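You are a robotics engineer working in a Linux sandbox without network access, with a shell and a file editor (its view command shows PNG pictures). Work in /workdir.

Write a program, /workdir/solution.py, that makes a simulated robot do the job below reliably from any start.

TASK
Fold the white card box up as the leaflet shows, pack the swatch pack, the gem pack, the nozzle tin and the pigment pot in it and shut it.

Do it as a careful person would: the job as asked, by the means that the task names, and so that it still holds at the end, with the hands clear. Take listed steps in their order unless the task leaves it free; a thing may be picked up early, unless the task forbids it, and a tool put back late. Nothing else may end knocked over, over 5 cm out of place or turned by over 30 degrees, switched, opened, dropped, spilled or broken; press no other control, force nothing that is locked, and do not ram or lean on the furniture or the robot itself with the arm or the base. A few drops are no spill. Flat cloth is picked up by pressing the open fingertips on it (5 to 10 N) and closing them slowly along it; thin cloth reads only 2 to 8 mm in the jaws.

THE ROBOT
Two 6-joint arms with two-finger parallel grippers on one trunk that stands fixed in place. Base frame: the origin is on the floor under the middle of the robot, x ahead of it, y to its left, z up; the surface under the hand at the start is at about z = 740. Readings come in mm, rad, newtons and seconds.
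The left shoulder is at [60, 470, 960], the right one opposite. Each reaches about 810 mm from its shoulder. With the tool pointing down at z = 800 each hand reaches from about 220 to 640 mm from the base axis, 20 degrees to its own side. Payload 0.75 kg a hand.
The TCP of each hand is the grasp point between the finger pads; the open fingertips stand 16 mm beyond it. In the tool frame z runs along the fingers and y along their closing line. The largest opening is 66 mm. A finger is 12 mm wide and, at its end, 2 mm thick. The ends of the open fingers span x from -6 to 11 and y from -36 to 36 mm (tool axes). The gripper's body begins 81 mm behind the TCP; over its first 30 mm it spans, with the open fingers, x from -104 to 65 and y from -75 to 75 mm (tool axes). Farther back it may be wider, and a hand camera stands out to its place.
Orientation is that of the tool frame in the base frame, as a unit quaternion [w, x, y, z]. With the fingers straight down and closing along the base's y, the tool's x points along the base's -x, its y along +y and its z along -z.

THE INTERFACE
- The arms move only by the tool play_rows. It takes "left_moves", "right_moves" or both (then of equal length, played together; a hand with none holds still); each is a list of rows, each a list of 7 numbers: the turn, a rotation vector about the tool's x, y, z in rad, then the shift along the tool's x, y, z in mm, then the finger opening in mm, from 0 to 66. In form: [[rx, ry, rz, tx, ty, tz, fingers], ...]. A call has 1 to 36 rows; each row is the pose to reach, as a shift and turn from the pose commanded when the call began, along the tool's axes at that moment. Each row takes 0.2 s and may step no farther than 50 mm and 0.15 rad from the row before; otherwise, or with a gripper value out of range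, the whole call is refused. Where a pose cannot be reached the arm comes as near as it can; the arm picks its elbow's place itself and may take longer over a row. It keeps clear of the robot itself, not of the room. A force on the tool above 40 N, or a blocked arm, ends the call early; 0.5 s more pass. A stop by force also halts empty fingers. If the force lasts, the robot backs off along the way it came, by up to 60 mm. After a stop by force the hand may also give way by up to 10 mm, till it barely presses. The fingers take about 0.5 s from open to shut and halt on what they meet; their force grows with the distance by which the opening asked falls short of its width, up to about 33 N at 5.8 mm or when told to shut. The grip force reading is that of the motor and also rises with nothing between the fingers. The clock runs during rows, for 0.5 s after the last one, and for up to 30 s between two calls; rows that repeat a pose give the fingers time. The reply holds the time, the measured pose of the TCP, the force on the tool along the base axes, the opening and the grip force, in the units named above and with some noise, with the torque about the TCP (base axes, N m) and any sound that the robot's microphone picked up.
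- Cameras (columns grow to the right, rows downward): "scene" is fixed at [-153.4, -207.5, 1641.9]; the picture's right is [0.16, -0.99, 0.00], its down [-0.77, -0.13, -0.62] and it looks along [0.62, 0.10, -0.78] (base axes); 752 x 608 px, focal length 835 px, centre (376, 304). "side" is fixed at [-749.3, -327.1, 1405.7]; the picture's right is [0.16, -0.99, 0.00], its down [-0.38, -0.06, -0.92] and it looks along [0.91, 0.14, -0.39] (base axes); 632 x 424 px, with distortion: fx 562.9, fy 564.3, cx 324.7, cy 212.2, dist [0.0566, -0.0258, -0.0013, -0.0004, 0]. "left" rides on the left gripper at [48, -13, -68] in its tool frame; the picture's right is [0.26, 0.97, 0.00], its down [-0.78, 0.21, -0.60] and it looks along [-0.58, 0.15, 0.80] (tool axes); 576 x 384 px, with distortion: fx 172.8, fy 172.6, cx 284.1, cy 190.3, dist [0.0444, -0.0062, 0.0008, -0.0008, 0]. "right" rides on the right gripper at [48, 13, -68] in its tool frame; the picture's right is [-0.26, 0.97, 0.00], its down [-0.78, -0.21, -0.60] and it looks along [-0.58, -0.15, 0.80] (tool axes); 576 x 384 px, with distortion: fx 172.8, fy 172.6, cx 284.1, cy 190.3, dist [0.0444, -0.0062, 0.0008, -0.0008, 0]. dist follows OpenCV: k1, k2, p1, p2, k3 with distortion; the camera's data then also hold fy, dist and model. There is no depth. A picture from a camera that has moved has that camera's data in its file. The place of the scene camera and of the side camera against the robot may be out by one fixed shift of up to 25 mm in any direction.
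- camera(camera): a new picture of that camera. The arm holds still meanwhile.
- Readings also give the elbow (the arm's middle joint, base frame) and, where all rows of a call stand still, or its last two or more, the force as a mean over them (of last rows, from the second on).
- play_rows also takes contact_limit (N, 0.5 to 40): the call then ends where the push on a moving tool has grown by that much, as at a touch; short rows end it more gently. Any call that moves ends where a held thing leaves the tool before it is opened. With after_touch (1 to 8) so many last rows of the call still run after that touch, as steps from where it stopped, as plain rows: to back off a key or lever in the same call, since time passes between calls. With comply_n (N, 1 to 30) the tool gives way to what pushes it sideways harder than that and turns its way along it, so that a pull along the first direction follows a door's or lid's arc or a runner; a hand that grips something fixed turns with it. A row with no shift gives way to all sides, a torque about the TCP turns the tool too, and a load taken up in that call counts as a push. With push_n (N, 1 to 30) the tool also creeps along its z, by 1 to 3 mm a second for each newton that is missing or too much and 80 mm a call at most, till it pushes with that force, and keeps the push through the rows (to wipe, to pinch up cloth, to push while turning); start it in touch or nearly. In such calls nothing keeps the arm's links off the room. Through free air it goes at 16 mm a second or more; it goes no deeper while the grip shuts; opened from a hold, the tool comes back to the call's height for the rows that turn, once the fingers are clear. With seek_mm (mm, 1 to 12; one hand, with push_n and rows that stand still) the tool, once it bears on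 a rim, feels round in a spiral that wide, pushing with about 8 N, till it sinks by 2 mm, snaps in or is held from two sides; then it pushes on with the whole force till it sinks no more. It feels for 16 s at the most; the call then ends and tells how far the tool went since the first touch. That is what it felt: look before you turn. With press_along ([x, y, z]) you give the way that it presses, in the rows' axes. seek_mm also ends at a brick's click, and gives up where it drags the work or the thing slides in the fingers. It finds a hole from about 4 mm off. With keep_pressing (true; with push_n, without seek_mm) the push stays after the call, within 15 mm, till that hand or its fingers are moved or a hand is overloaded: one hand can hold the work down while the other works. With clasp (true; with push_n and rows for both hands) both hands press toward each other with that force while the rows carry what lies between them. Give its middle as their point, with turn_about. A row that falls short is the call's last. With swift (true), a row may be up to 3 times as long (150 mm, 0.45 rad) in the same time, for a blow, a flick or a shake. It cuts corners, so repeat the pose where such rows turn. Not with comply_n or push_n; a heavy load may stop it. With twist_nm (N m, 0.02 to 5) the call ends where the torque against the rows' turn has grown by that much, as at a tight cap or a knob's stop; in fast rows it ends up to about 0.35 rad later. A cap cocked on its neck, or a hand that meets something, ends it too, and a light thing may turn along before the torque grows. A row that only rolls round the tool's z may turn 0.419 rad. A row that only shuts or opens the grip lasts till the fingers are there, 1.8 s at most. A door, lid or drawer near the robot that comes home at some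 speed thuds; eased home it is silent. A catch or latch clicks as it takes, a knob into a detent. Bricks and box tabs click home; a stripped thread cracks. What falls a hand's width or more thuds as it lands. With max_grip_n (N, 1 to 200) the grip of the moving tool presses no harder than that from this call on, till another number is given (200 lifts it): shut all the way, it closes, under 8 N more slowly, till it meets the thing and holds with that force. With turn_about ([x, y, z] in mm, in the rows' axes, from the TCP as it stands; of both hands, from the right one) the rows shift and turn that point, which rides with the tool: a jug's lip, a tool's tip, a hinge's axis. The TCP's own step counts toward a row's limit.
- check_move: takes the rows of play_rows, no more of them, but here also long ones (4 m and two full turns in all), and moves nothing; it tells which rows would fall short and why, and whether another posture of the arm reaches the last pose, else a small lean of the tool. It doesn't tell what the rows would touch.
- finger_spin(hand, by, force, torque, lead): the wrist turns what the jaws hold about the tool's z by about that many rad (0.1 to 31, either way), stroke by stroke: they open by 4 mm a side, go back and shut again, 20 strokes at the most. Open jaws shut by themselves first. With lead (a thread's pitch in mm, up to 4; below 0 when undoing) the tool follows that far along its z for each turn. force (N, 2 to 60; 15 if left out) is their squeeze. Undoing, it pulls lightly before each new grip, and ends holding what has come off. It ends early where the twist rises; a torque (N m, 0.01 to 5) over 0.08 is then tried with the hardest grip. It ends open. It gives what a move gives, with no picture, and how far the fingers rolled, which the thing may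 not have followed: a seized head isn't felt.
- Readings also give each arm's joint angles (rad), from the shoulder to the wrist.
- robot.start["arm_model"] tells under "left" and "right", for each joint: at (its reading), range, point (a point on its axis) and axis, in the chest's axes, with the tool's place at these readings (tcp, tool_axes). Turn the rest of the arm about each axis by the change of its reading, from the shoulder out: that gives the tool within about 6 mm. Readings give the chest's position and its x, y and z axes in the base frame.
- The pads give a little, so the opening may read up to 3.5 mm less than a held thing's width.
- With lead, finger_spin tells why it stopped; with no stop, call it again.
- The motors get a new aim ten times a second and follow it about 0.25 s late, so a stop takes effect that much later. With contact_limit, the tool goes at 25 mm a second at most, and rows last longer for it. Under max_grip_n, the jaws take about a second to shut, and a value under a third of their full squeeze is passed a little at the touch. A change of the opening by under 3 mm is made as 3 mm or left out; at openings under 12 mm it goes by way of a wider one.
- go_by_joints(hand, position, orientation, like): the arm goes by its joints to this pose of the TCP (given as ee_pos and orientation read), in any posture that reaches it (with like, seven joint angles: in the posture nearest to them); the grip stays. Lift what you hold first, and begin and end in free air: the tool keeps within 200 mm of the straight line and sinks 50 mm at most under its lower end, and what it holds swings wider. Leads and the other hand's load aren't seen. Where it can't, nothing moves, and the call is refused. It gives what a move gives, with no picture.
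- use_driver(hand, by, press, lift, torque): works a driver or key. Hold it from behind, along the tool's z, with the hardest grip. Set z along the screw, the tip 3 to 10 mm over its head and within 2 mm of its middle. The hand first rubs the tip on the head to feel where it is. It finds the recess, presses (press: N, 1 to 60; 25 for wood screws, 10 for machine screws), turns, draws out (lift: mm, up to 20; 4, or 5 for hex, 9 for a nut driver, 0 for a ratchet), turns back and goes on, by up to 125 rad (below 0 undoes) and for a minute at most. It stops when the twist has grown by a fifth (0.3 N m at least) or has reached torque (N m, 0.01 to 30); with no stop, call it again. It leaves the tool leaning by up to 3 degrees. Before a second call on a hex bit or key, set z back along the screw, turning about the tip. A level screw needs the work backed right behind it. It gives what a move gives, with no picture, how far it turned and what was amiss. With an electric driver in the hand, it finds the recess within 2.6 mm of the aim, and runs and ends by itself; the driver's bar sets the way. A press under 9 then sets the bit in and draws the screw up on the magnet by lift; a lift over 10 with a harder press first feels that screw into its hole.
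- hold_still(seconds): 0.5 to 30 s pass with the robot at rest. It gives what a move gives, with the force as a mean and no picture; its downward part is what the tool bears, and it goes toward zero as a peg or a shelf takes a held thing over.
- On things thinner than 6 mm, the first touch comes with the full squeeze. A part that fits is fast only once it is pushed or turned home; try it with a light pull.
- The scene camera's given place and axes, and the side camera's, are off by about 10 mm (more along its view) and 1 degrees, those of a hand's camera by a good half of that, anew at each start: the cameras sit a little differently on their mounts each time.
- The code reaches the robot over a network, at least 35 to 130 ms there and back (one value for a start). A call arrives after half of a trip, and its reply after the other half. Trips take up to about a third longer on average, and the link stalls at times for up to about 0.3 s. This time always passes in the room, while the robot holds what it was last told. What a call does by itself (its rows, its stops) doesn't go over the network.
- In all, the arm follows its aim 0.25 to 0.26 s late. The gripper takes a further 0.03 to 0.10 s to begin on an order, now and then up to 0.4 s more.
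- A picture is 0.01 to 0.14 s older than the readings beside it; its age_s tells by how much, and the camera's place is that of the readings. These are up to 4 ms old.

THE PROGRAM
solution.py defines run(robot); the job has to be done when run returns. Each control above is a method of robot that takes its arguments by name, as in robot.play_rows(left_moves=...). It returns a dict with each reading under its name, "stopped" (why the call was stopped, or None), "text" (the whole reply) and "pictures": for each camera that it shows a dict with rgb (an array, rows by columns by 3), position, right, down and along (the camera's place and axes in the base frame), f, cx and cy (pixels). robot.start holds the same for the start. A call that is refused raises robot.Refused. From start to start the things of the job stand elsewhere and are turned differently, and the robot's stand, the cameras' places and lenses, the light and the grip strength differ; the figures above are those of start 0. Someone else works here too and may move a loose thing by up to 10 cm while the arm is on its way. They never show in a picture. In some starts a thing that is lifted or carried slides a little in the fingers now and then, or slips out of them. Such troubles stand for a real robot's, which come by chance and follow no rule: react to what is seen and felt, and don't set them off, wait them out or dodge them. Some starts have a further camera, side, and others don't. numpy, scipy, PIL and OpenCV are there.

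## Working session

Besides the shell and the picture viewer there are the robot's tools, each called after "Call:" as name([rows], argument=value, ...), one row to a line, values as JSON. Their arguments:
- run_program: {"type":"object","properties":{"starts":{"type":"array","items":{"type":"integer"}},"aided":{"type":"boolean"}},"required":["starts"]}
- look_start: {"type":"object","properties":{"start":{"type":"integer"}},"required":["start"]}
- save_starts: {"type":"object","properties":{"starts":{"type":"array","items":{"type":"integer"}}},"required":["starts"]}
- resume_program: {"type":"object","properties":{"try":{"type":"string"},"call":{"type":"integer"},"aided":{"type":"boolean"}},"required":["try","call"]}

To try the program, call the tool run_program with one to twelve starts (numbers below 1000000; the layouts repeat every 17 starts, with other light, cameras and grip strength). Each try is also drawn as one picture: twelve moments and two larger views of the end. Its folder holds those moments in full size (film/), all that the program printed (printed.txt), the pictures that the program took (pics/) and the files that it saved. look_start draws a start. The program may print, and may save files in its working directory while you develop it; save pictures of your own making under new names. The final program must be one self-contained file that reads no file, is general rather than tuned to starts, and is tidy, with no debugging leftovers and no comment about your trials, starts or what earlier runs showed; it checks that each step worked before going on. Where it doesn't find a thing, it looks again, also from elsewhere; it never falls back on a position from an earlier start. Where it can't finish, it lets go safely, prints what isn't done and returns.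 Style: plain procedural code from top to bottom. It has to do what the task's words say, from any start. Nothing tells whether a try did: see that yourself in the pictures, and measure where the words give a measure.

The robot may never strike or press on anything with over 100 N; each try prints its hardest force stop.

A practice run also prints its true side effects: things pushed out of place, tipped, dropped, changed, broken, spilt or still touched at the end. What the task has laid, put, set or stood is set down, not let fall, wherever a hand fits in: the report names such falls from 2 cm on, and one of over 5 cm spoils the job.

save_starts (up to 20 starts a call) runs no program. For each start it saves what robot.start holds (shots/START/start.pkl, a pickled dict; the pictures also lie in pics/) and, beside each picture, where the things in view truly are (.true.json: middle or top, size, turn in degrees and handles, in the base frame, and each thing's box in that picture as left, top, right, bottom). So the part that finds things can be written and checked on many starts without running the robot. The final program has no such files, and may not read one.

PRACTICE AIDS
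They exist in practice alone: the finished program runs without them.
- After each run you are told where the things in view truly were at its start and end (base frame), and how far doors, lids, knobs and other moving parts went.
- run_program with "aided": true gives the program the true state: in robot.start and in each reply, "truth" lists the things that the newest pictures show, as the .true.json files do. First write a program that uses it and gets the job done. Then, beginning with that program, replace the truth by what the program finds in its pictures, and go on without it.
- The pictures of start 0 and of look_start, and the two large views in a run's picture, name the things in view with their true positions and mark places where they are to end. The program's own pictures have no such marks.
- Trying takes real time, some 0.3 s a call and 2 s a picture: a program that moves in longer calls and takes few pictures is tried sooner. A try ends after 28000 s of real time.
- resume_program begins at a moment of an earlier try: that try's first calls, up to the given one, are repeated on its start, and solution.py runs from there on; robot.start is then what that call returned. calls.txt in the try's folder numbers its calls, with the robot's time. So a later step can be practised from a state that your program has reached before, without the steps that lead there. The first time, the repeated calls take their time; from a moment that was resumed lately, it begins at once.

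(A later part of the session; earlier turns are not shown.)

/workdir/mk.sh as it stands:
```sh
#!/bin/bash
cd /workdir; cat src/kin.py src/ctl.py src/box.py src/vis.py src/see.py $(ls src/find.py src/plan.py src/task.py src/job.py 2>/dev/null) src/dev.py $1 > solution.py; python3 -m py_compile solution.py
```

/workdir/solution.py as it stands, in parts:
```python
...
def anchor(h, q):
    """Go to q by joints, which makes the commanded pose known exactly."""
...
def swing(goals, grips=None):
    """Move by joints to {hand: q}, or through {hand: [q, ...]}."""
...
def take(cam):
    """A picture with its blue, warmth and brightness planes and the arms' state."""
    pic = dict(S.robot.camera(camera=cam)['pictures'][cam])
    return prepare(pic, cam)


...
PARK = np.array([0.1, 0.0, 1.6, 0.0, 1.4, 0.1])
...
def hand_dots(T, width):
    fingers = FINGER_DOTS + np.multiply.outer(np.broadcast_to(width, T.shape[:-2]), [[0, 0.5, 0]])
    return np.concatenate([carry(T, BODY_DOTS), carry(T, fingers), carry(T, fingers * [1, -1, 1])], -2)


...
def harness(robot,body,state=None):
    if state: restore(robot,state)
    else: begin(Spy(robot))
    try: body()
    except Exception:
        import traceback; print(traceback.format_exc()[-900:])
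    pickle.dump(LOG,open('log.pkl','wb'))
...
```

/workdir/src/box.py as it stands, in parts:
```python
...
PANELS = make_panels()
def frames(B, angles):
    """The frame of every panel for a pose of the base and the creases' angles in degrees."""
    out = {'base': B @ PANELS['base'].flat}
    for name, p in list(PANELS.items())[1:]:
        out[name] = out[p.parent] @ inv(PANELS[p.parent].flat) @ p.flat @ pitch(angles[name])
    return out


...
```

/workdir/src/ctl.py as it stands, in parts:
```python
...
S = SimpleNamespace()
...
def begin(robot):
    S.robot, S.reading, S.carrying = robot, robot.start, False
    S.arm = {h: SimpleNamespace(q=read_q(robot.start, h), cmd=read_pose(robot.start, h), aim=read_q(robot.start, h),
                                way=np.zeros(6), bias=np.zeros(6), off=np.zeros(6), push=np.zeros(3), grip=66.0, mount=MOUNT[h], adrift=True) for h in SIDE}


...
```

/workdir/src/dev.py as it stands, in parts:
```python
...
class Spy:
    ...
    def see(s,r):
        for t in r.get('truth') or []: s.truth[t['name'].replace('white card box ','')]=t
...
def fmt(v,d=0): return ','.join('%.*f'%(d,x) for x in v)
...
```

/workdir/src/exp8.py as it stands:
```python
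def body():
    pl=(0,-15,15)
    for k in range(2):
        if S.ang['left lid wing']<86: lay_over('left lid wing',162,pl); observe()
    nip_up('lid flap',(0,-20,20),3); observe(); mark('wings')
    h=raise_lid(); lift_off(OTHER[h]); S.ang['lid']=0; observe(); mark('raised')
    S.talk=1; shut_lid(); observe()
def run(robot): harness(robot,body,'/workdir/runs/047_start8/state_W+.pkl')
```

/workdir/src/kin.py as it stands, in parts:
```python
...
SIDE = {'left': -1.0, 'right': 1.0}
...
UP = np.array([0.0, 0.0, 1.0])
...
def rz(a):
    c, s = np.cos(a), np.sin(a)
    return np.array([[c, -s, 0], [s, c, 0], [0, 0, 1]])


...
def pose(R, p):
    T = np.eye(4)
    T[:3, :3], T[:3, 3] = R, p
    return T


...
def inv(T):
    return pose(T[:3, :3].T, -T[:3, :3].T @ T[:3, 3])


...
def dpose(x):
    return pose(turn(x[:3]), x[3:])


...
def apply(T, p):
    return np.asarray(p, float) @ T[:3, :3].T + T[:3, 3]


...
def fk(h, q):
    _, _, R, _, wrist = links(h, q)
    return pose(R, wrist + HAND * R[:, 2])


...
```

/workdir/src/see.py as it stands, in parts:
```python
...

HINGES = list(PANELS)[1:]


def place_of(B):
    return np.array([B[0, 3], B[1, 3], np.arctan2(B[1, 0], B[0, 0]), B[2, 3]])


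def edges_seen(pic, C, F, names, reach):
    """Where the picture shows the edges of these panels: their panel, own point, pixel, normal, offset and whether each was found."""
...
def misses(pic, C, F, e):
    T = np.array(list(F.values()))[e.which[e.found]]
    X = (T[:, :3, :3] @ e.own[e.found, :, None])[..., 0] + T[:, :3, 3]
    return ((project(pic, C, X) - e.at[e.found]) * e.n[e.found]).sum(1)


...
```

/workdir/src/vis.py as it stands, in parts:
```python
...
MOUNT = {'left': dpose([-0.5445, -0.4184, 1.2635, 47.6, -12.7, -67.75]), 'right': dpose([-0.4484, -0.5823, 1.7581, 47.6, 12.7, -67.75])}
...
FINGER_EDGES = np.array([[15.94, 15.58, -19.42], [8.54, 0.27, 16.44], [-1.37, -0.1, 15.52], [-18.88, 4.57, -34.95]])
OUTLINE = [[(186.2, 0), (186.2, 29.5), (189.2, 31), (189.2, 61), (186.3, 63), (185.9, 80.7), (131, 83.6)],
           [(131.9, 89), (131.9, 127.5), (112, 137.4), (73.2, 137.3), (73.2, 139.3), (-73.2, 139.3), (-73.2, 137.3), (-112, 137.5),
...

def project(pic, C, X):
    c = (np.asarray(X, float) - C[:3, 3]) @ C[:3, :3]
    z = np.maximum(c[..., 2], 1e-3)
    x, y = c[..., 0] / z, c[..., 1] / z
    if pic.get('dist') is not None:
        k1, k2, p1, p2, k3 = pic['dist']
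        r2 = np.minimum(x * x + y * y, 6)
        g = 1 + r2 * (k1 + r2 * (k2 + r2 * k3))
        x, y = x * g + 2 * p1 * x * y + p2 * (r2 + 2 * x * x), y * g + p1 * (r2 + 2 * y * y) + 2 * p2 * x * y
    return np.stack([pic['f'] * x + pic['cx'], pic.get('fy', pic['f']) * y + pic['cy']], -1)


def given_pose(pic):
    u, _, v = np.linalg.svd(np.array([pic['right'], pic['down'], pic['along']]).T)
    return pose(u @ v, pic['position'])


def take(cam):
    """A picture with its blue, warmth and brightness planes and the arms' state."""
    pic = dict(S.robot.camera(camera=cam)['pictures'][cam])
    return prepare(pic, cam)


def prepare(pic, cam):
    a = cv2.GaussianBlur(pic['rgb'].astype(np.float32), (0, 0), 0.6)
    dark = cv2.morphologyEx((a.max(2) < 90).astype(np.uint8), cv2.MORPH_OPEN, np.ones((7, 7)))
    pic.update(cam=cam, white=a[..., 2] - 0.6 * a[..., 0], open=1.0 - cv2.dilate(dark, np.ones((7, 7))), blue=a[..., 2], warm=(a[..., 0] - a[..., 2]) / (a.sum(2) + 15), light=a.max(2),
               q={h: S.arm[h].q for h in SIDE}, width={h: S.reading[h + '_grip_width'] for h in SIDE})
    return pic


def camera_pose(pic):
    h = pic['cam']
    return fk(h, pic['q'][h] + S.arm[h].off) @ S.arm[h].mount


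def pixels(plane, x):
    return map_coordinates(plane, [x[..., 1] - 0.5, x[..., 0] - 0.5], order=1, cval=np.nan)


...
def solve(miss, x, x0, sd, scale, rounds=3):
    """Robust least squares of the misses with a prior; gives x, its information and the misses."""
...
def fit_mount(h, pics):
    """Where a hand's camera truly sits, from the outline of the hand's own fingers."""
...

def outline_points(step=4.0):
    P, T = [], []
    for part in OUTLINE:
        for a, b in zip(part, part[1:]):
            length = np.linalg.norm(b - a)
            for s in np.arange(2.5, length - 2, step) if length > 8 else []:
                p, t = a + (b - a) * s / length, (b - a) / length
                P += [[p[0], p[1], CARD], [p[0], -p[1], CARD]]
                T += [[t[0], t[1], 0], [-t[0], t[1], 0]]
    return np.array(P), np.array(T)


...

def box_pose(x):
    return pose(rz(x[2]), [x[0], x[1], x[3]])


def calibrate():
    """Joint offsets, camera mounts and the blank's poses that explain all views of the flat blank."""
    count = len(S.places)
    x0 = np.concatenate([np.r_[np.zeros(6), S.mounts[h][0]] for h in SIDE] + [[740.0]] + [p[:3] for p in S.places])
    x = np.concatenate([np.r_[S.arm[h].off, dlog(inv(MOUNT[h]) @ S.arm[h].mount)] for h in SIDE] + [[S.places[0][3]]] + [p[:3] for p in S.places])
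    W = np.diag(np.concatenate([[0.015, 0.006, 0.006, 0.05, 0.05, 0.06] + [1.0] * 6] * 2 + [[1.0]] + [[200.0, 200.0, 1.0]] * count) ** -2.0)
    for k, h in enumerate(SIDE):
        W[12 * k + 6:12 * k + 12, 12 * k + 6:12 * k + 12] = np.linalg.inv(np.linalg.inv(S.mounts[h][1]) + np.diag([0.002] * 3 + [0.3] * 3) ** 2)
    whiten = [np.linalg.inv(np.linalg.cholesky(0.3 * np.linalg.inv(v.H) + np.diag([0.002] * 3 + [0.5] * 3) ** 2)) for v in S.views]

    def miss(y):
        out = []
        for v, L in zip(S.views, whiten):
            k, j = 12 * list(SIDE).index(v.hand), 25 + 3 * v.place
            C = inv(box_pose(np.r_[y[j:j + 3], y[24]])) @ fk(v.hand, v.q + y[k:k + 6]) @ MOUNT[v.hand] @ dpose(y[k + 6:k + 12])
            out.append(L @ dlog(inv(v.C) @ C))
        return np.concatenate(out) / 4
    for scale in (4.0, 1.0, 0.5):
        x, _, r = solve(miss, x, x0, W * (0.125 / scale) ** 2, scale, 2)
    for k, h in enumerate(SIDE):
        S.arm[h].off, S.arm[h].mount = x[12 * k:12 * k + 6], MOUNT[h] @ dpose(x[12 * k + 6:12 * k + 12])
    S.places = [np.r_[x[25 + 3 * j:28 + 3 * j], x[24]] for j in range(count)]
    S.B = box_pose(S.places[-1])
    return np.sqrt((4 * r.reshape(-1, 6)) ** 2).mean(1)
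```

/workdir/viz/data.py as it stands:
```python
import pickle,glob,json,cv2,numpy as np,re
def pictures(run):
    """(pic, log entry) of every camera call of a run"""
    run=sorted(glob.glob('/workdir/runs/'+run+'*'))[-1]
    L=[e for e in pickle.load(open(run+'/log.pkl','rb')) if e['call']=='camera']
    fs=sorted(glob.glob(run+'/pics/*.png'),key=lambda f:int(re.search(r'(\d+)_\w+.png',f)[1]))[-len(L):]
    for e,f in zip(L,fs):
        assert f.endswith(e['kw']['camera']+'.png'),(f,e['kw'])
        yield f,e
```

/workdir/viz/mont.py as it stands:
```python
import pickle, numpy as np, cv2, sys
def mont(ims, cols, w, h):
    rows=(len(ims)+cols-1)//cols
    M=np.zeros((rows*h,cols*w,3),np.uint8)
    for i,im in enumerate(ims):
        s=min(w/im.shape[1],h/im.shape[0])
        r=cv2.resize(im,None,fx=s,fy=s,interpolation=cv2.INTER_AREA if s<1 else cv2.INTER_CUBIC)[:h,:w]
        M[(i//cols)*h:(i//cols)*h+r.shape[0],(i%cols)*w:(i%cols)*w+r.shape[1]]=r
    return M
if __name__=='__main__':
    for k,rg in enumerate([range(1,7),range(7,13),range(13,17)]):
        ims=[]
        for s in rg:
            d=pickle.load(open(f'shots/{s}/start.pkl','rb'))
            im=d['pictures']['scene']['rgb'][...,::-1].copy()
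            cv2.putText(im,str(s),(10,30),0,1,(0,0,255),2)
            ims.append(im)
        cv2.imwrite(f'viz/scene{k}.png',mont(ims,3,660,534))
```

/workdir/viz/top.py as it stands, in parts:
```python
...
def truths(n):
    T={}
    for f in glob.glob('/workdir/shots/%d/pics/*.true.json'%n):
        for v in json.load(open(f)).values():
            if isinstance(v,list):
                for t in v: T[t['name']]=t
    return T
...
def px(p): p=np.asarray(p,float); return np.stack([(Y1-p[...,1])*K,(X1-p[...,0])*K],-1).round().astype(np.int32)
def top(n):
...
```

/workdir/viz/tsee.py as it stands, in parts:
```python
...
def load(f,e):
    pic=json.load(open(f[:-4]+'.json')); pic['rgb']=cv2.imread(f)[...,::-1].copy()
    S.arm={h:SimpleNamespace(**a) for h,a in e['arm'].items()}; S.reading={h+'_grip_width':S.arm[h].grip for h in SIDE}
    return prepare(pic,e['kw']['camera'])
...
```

View /workdir/viz/a.png

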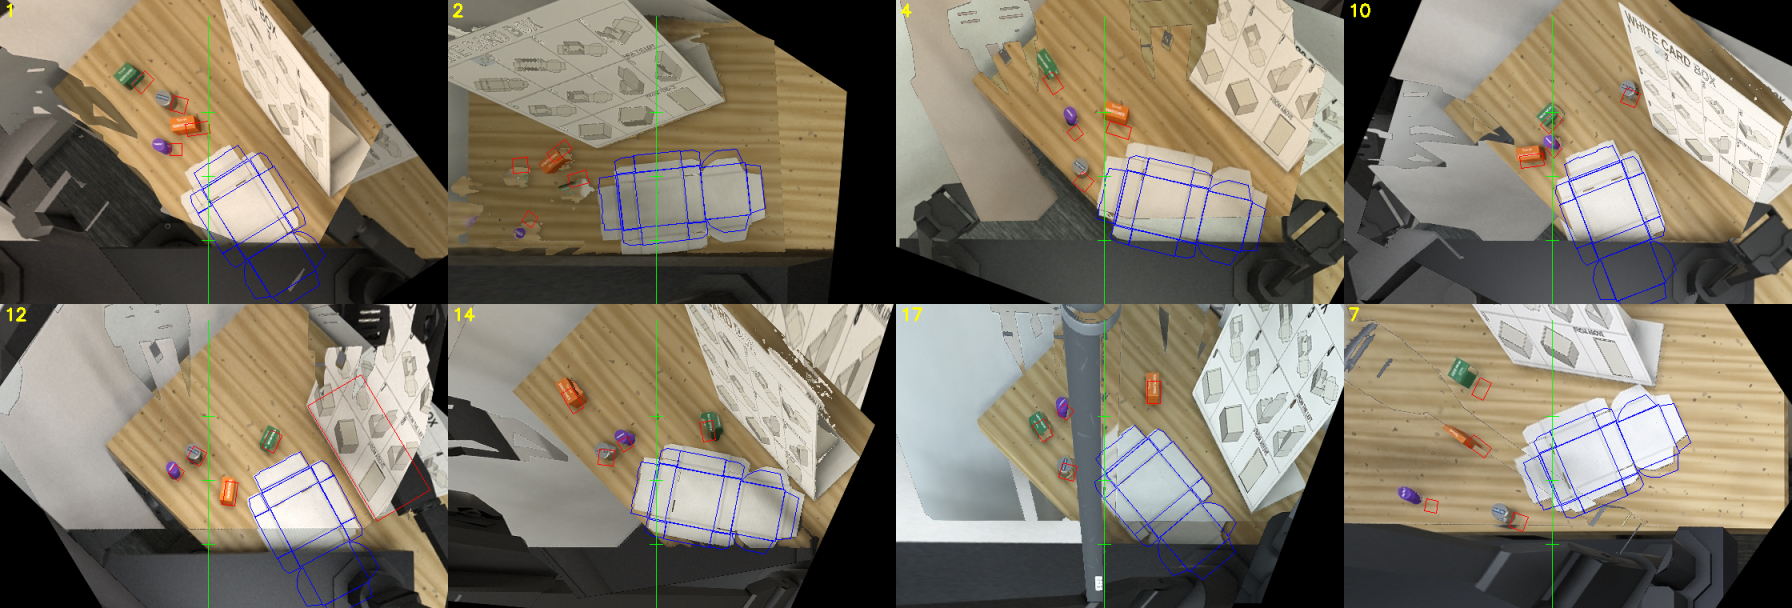

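```bash
cd /workdir && python3 - <<'E'
s=open('src/vis.py').read()
# move the flat-blank fit and the calibration behind the edge finder
head=s[:s.index("def outline_points")]
head=head[:head.index("OUTLINE = [[(186.2")]+"\n\n"+head[head.index("def project"):]
head=head.replace("blue=a[..., 2], warm","colour=a, warm")
head=head.replace('''    h = pic['cam']
    return fk(h, pic['q'][h] + S.arm[h].off) @ S.arm[h].mount''','''    h = pic['cam']
    return fk(h, pic['q'][h] + S.arm[h].off) @ S.arm[h].mount if h in SIDE else given_pose(pic)''')
head=head.replace('"""A picture with its blue, warmth and brightness planes and the arms\' state."""\n    pic = dict(S.robot.camera(camera=cam)[\'pictures\'][cam])\n    return prepare(pic, cam)',"return prepare(dict(S.robot.camera(camera=cam)['pictures'][cam]), cam)")
head=head.replace("def prepare(pic, cam):\n","def prepare(pic, cam):\n    \"\"\"Add to a picture the planes that tell card from wood and from the dark robot, and the arms' state.\"\"\"\n")
open('src/vis.py','w').write(head.rstrip()+"\n")
cal=s[s.index("def calibrate"):]
t=open('src/see.py').read()
t=t.replace("def place_of(B):","def box_pose(x):\n    return pose(rz(x[2]), [x[0], x[1], x[3]])\n\n\ndef place_of(B):")
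t=t.replace("HINGES = list(PANELS)[1:]\n","HINGES = list(PANELS)[1:]\nFLAT = dict.fromkeys(PANELS, 0.0)\n")
t+='''

def fit_flat(pic, C0):
    """The camera's pose in the frame of the flat blank, its information and the count of edge points that agree."""
    F, x = frames(np.eye(4), FLAT), np.zeros(6)
    for reach in (24, 18, 12, 8, 5, 3, 2):
        e = edges_seen(pic, C0 @ dpose(x), F, list(PANELS), reach)
        x, H, r = solve(lambda y: misses(pic, C0 @ dpose(y), F, e), x, np.zeros(6), [0.08] * 3 + [25] * 3, max(reach / 6, 0.4))
    return SimpleNamespace(hand=pic['cam'], q=pic['q'].get(pic['cam']), C=C0 @ dpose(x), H=H, agree=(np.abs(r) < 0.8).sum(), count=len(e.at))


def see_flat(pic, B):
    """fit_flat from several first guesses."""
    fits = []
    for w in ([0, 0], [0.07, 0], [-0.07, 0], [0, 0.07], [0, -0.07]):
        fits.append(fit_flat(pic, inv(B) @ camera_pose(pic) @ dpose(w + [0, 0, 0, 0])))
        if fits[-1].agree > max(0.8 * fits[-1].count, 100):
            break
    return max(fits, key=lambda f: f.agree)


'''+cal
open('src/see.py','w').write(t)
E
cat > src/find.py <<'E'

# ---------------------------------------------------------------- finding things on the table

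CELL = 8.0
GRID = np.stack(np.meshgrid(np.arange(-100, 1000, CELL), np.arange(-850, 750, CELL), [741.0], indexing='ij'), -1)[:, :, 0]
COMPASS = np.array([[np.cos(a), np.sin(a)] for a in np.radians(np.arange(0, 360, 15))])
SQUARE = np.array([[1, 1], [-1, 1], [-1, -1], [1, -1.0]])


def prism(outline, *heights):
    return np.array([[x, y, z] for z in heights for x, y in outline])


ITEMS = {'swatch pack': SimpleNamespace(body=prism(SQUARE * [36, 19], 0, 20), width=38, round=False,
                                        colour=lambda r, g, b: (g < 0.72 * r) & (b < 0.42 * r) & (r > 70)),
         'gem pack': SimpleNamespace(body=prism(SQUARE * [30, 20], 0, 20), width=40, round=False,
                                     colour=lambda r, g, b: (g > 1.15 * r + 3) & (g > 1.1 * b) & (g > 30)),
         'nozzle tin': SimpleNamespace(body=prism(COMPASS * 23.5, 0, 20), width=47, round=True, mark=prism(SQUARE * [16, 7], 20),
                                       colour=lambda r, g, b: (b > 1.28 * r) & (g > r) & (b > 1.1 * g) & (b > 60)),
         'pigment pot': SimpleNamespace(body=prism(COMPASS * 18.5, 0, 22), width=37, round=True,
                                        colour=lambda r, g, b: (b > 1.25 * g) & (r > 1.1 * g) & (b > 45))}


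def from_above(pic, mask):
    return np.nan_to_num(pixels(mask.astype(np.float32), project(pic, camera_pose(pic), GRID)))


def wood_and_white(pics):
    """For each cell of the table's plane, in how many pictures it looks like wood and in how many like white card."""
    wood = sum(from_above(p, (p['warm'] > 0.11) & (p['light'] > 60)) for p in pics)
    return wood, sum(from_above(p, (np.abs(p['warm']) < 0.08) & (p['light'] > 100) & (p['open'] > 0)) for p in pics)


def cells(polygons, corner, shape):
    """A mask of the cells that lie in any of the polygons."""
    mask = np.zeros(shape, np.float32)
    for P in polygons:
        cv2.fillConvexPoly(mask, cv2.convexHull(np.round(16 * (P[:, 1::-1] - corner[1::-1]) / CELL).astype(np.int32)), 1.0, shift=4)
    return mask


def shadows(B, angles):
    return [apply(F, PANELS[n].rim) for n, F in frames(B, angles).items()]


def match(evidence, template):
    """The place and heading at which a square template covers the most evidence."""
    n, found = len(template), []
    for heading in range(0, 360, 3):
        turned = cv2.warpAffine(template, cv2.getRotationMatrix2D((n // 2, n // 2), heading, 1), (n, n))
        score = cv2.filter2D(evidence.astype(np.float32), -1, turned, borderType=cv2.BORDER_CONSTANT)
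        found.append((score.max(), *GRID.reshape(-1, 3)[score.argmax(), :2], np.radians(heading), 740.0))
    return box_pose(max(found)[1:])


def search_box(pics):
    """Roughly where the box is: white within its outline and wood around it."""
    inside = cells(shadows(np.eye(4), S.ang), np.full(2, -45 * CELL), (91, 91))
    ring = cv2.dilate(inside, np.ones((9, 9))) - inside
    wood, white = wood_and_white(pics)
    return match((white - wood) / np.maximum(white + wood, 1), inside / inside.sum() - 1.3 * ring / ring.sum())


def map_room(pics):
    """The table's outline, and points on the leaflet, which stands like an easel with its foot on the table."""
    wood, white = wood_and_white(pics)
    box = cv2.dilate(cells(shadows(S.B, S.ang), GRID[0, 0], wood.shape), np.ones((5, 5))) > 0
    bare = cv2.morphologyEx((wood > np.maximum(white, 0.9)).astype(np.uint8), cv2.MORPH_OPEN, np.ones((3, 3))) > 0
    _, parts = cv2.connectedComponents((bare | box).astype(np.uint8))
    S.table = cv2.convexHull(GRID[bare & (parts == parts[box][0])][:, :2].astype(np.float32))[:, 0]
    within = cv2.erode(cells([S.table], GRID[0, 0], wood.shape), np.ones((5, 5)))
    template = np.zeros((71, 71), np.float32)
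    template[30:43, 3:68] = -1
    template[35:43, 9:62] = 1
    L = match((0.3 + 0.7 * within) * ((wood < 0.5) & (white > 0.9) & ~box), template)
    S.around['leaflet'] = apply(L, [(d, w, 265 - abs(d - 90) * 2.76) for d in np.arange(-6, 187, 8) for w in np.arange(-225, 226, 25) if d < 95 or abs(w) > 220])
    return L


def find_item(name, pic):
    """Poses of an item that explain a patch of its colour in a picture, each with its miss in mm."""
    item, C, found = ITEMS[name], camera_pose(pic), []
    shape = getattr(item, 'mark', item.body)
    mask = cv2.morphologyEx(item.colour(*np.moveaxis(pic['colour'], 2, 0)).astype(np.uint8), cv2.MORPH_CLOSE, np.ones((5, 5)))
    _, parts, stats, centres = cv2.connectedComponentsWithStats(mask)
    seen = project(pic, C, GRID + 15 * UP)
    for k in [k for k in np.argsort(-stats[:, 4]) if k and stats[k, 4] > 12][:6]:
        extent = ((np.argwhere(parts == k)[:, ::-1] + 0.5) @ COMPASS.T).max(0) + 0.3
        start = GRID.reshape(-1, 3)[np.linalg.norm(seen - centres[k], axis=-1).argmin()]

        def miss(x):
            return (project(pic, C, apply(box_pose([*x, S.B[2, 3]]), shape)) @ COMPASS.T).max(0) - extent
        fits = [solve(miss, x, x, [100, 100, 0.5], 1.5, 6) for x in [np.r_[start[:2], a] for a in (0, 0.8, 1.6, 2.4)]]
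        x, _, r = min(fits, key=lambda fit: np.abs(fit[2]).mean())
        far = np.linalg.norm(start - C[:3, 3])
        if np.abs(r).mean() < 0.12 * np.mean(extent + np.roll(extent, 12)) and cv2.pointPolygonTest(S.table, tuple(x[:2]), True) > -20:
            found.append(((np.abs(r).mean() + 0.5) * far / pic['f'], box_pose([*x, S.B[2, 3]])))
    return found
E
./mk.sh src/exp8.py; cat > viz/tfind.py <<'E'
exec(open('/workdir/viz/top.py').read().split("if __name__")[0])
import time
ims=[]
for n in map(int,sys.argv[1:]):
    st=pickle.load(open('/workdir/shots/%d/start.pkl'%n,'rb')); begin(SimpleNamespace(start=st)); T=truths(n); S.ang=dict(FLAT); S.around={}
    pics={c:prepare(dict(p),c) for c,p in st['pictures'].items()}; t=time.time()
    S.mounts={h:fit_mount(h,[pics[h]]) for h in SIDE}
    for h in SIDE: S.arm[h].mount=MOUNT[h]@dpose(S.mounts[h][0])
    use=[pics[c] for c in ('left','right','scene')]
    S.B=search_box(use); b=T['white card box']; x=np.array([*b['centre'][:2],np.radians(b['yaw']-90),740.])
    def err(B): d=place_of(B)-x; d[2]=(d[2]+np.pi)%(2*np.pi)-np.pi; return fmt(d[:3]*[1,1,57.3])
    e0=err(S.B); fits=[see_flat(pics[h],S.B) for h in SIDE]; S.views=[v for v in fits if v.agree>60]; S.places=[place_of(S.B)]
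    for v in S.views: v.place=0
    if S.views: calibrate()
    L=map_room(use); out=''
    for k in ITEMS:
        out+=' |'+k[:3]
        for p in use[:2]:
            f=sorted(find_item(k,p),key=lambda f:f[0])
            out+=' '+(('%.1f:'%f[0][0]+fmt(f[0][1][:2,3]-T[k]['centre'][:2])+'+'*(len(f)-1)) if f and k in T else '-')
    print(n,'%.0fs'%(time.time()-t),e0,'>',err(S.B),['%d/%d'%(v.agree,v.count) for v in fits],out)
    im=top(n); cv2.polylines(im,[px(S.table)],True,(0,255,255),2)
    for p in px(S.around['leaflet']): cv2.circle(im,tuple(map(int,p)),1,(255,0,255),-1)
    ims.append(im)
cv2.imwrite('/workdir/viz/a.png',mont(ims,4,448,304))
E
python3 viz/tfind.py $(seq 1 17)
```

```text
1 1s 13,26,4 > 9,-2,-2 ['0/0', '239/271']  |swa - - |gem - - |noz - - |pig - 5.0:19,-8
2 1s -25,-2,0 > 9,-7,0 ['57/68', '357/410']  |swa 7.1:-27,4 5.4:6,-9 |gem 8.6:-25,7 5.5:8,-7 |noz 3.6:-13,3 - |pig 1.7:-13,13 -
3 2s 18,-11,0 > -2,-1,-0 ['87/111', '263/407']  |swa - - |gem 2.6:1,-1 6.1:1,-3 |noz 2.1:1,-0 3.3:1,-4 |pig 1.9:3,-2 -
4 1s 36,-7,1 > -4,7,-4 ['90/93', '213/248']  |swa - - |gem 3.4:38,-21 - |noz 3.8:14,-2 4.8:16,-2 |pig 1.9:20,-13 -
5 1s 5,-9,0 > 2,4,0 ['179/194', '290/323']  |swa 2.9:4,3 - |gem 5.2:2,5 - |noz - 3.0:2,3 |pig 1.8:2,3 3.9:2,4
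6 2s 20,-8,-2 > 0,1,0 ['237/254', '287/371']  |swa 2.1:-3,1 - |gem 4.8:-0,3 7.8:-3,1 |noz 3.4:-2,2 - |pig 1.8:-1,2 3.6:-1,2
7 1s -2,0,1 > 10,4,1 ['224/277', '384/473']  |swa 2.7:7,4 - |gem 5.5:11,6 - |noz - - |pig 1.9:4,2 -
8 1s 1,16,-2 > -14,3,-2 ['42/70', '375/434']  |swa - 3.1:-0,7 |gem - - |noz 3.4:7,15 - |pig 2.4:12,20 -
9 1s 12,4,-1 > 3,-5,2 ['285/336', '310/352']  |swa 2.4:-4,0 2.3:-5,1 |gem 3.1:-6,-6 - |noz 2.2:-9,-1 3.0:-9,-0 |pig 3.7:-1,4 -
10 2s 223,-366,33 > 201,-350,32 ['10/20', '82/335']  |swa 2.7:-20,5 3.1:-30,9 |gem 6.0:-31,12 - |noz - - |pig - 2.8:-32,8
11 2s -11,-7,-6 > 10,-2,2 ['266/293', '314/434']  |swa 1.8:4,-3 1.7:4,-4 |gem 2.9:5,1 - |noz - - |pig 2.1:-4,-3 -
12 2s 6,14,-175 > -0,-7,179 ['89/190', '112/274']  |swa 2.1:0,-7 - |gem - - |noz - - |pig 1.9:0,-7 -
13 2s 18,-23,2 > 7,1,-0 ['110/115', '289/430']  |swa 4.2:7,5 3.1:5,-3 |gem 3.5:8,1 - |noz 2.7:5,1 - |pig - -
14 1s 14,-18,-4 > 12,-0,2 ['212/228', '387/451']  |swa 2.8:-0,9 - |gem - 4.8:14,6 |noz 2.7:2,3 3.7:2,1 |pig 2.0:5,5 -
15 1s -4,-4,0 > 12,-7,1 ['77/82', '267/331']  |swa 2.1:4,-4 - |gem 6.3:3,-8 - |noz - 4.4:4,-6 |pig - -
16 1s 0,3,-1 > 6,0,1 ['90/119', '344/396']  |swa 2.2:-1,-0 4.0:-0,-1 |gem 2.9:2,1 5.7:2,-0 |noz - 2.7:3,-2 |pig 2.1:-0,-1 2.9:1,-1
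17 2s 28,0,5 > -2,-1,-1 ['96/126', '272/428']  |swa - 3.6:-1,-3 |gem 3.4:3,-4 5.0:3,-3 |noz 2.6:2,-2 2.4:0,-2 |pig 2.2:0,-4 -
```

View /workdir/viz/a.png

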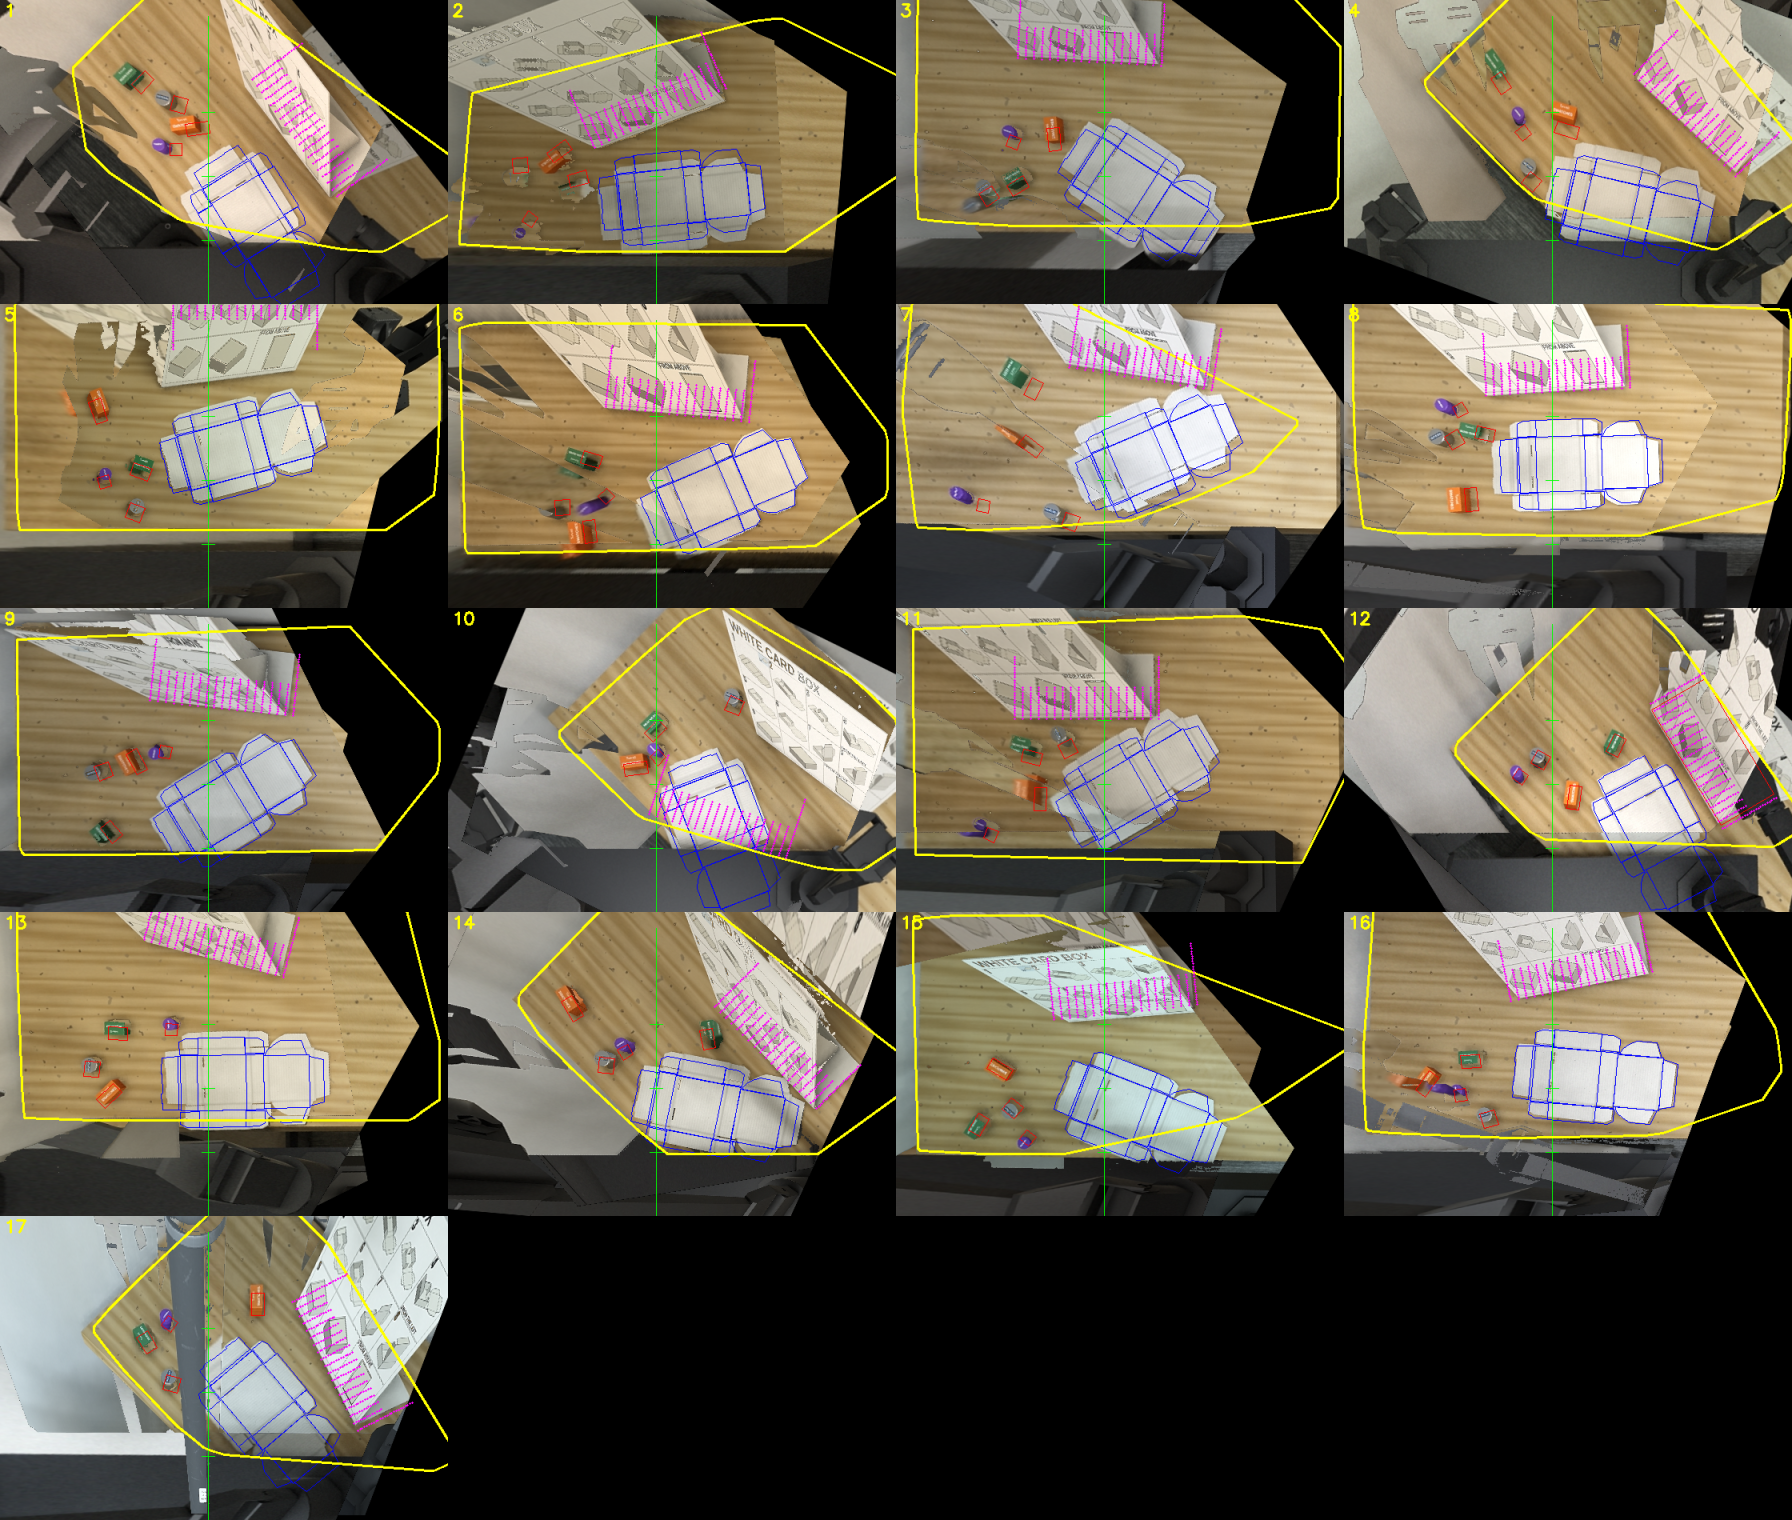

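```bash
cd /workdir && cat > /tmp/a.py <<'E'
exec(open('/workdir/viz/top.py').read().split("if __name__")[0])
rows=[]
for n in list(range(1,23))+list(range(24,35)):
    st=pickle.load(open('/workdir/shots/%d/start.pkl'%n,'rb')); begin(SimpleNamespace(start=st)); T=truths(n)
    b=T['white card box']; B=box_pose([*b['centre'][:2],np.radians(b['yaw']-90),740.])
    for h in SIDE:
        pic=prepare(dict(st['pictures'][h]),h); a=pic['colour']; v=see_flat(pic,B)
        if v.agree<100: continue
        P=np.array([(x,y,3) for x in range(-250,180,10) for y in range(-70,71,10)]); uv=project(pic,v.C,P); ok=pixels(pic['open'],uv)>.9
        card=np.median(np.stack([pixels(a[...,k],uv[ok]) for k in range(3)],1),0)
        P=np.array([(x,y,0) for x in range(-250,180,10) for y in (-170,-160,160)]); uv=project(pic,v.C,P); ok=pixels(pic['open'],uv)>.9
        wood=np.median(np.stack([pixels(a[...,k],uv[ok]) for k in range(3)],1),0)
        low=a[290:].reshape(-1,3); m=(pic['open'][290:].ravel()==0)&(low.max(1)<70)&(low.max(1)>20); f=low[m].mean(0)
        rows.append([*card/card[1],*f/f[1],*wood/wood[1],card[1]/255,f[1]/255,np.percentile(a[250:,:,1][pic['open'][250:]==0],90)/255])
R=np.array(rows); np.set_printoptions(precision=2)
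print(len(R)); print(R.min(0)); print(np.median(R,0)); print(R.max(0))
c=R[:,:3]/R[:,3:6]; w=R[:,6:9]/R[:,3:6]; print('card/finger',c.min(0),np.median(c,0),c.max(0)); print('wood/finger',np.percentile(w,[0,10,50,90,100],axis=0))
wm=lambda c:(c[:,0]-c[:,2])/c.sum(1); c=c/np.median(c,0)
print('warm card raw',np.percentile(wm(R[:,:3]),[0,50,100]),'bal',np.percentile(wm(c),[0,50,100]),'wood raw',np.percentile(wm(R[:,6:9]),[0,10,50,100]),'bal',np.percentile(wm(w),[0,10,50,100]))
E
python3 /tmp/a.py
```

```text
52
[0.94 1.   0.9  0.93 1.   0.82 1.07 1.   0.62 0.63 0.1  0.14]
[1.   1.   0.96 1.02 1.   0.93 1.17 1.   0.7  0.83 0.11 0.26]
[1.07 1.   1.02 1.13 1.   1.03 1.24 1.   0.8  1.   0.16 0.4 ]
card/finger [0.92 1.   0.98] [0.98 1.   1.04] [1.02 1.   1.12]
wood/finger [[1.09 1.   0.65]
 [1.1  1.   0.71]
 [1.14 1.   0.76]
 [1.18 1.   0.79]
 [1.19 1.   0.84]]
warm card raw [-0.02  0.01  0.05] bal [-0.04  0.    0.03] wood raw [0.1  0.13 0.17 0.22] bal [0.09 0.11 0.13 0.19]
```

```bash
cd /workdir
cat > src/exp9.py <<'E'
SURVEY = np.array([[0.75, -0.1, 1.6, 0, 1.85, 0.75], [0.65, 0.15, 1.35, 0, 1.25, 0.4], PARK])
def body():
    for h in SIDE: anchor(h,PARK)
    for h in SIDE:
        for q in SURVEY:
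            swing({h:q}); take(h)
def run(robot): harness(robot,body)
E
./mk.sh src/exp9.py; python3 - <<'E'
exec(open('/workdir/solution.py').read())
for q in SURVEY:
    T=fk('right',q); C=T@MOUNT['right']; print(T[:3,3],T[:3,2],hand_dots(T,66)[:,2].min(),C[:3,3])
E
```

```text
[ 270.4 -274.  1090.1] [-0.2 -0.1 -1. ] 1084.604299814993 [ 233.4 -251.4 1161.8]
[ 441.7 -179.9 1084.1] [ 0.3  0.2 -0.9] 1074.8046825791284 [ 374.1 -193.2 1131.9]
[ 445.9 -431.3 1053.4] [ 0.1  0.  -1. ] 1052.4477702462093 [ 389.3 -419.5 1113.9]
```

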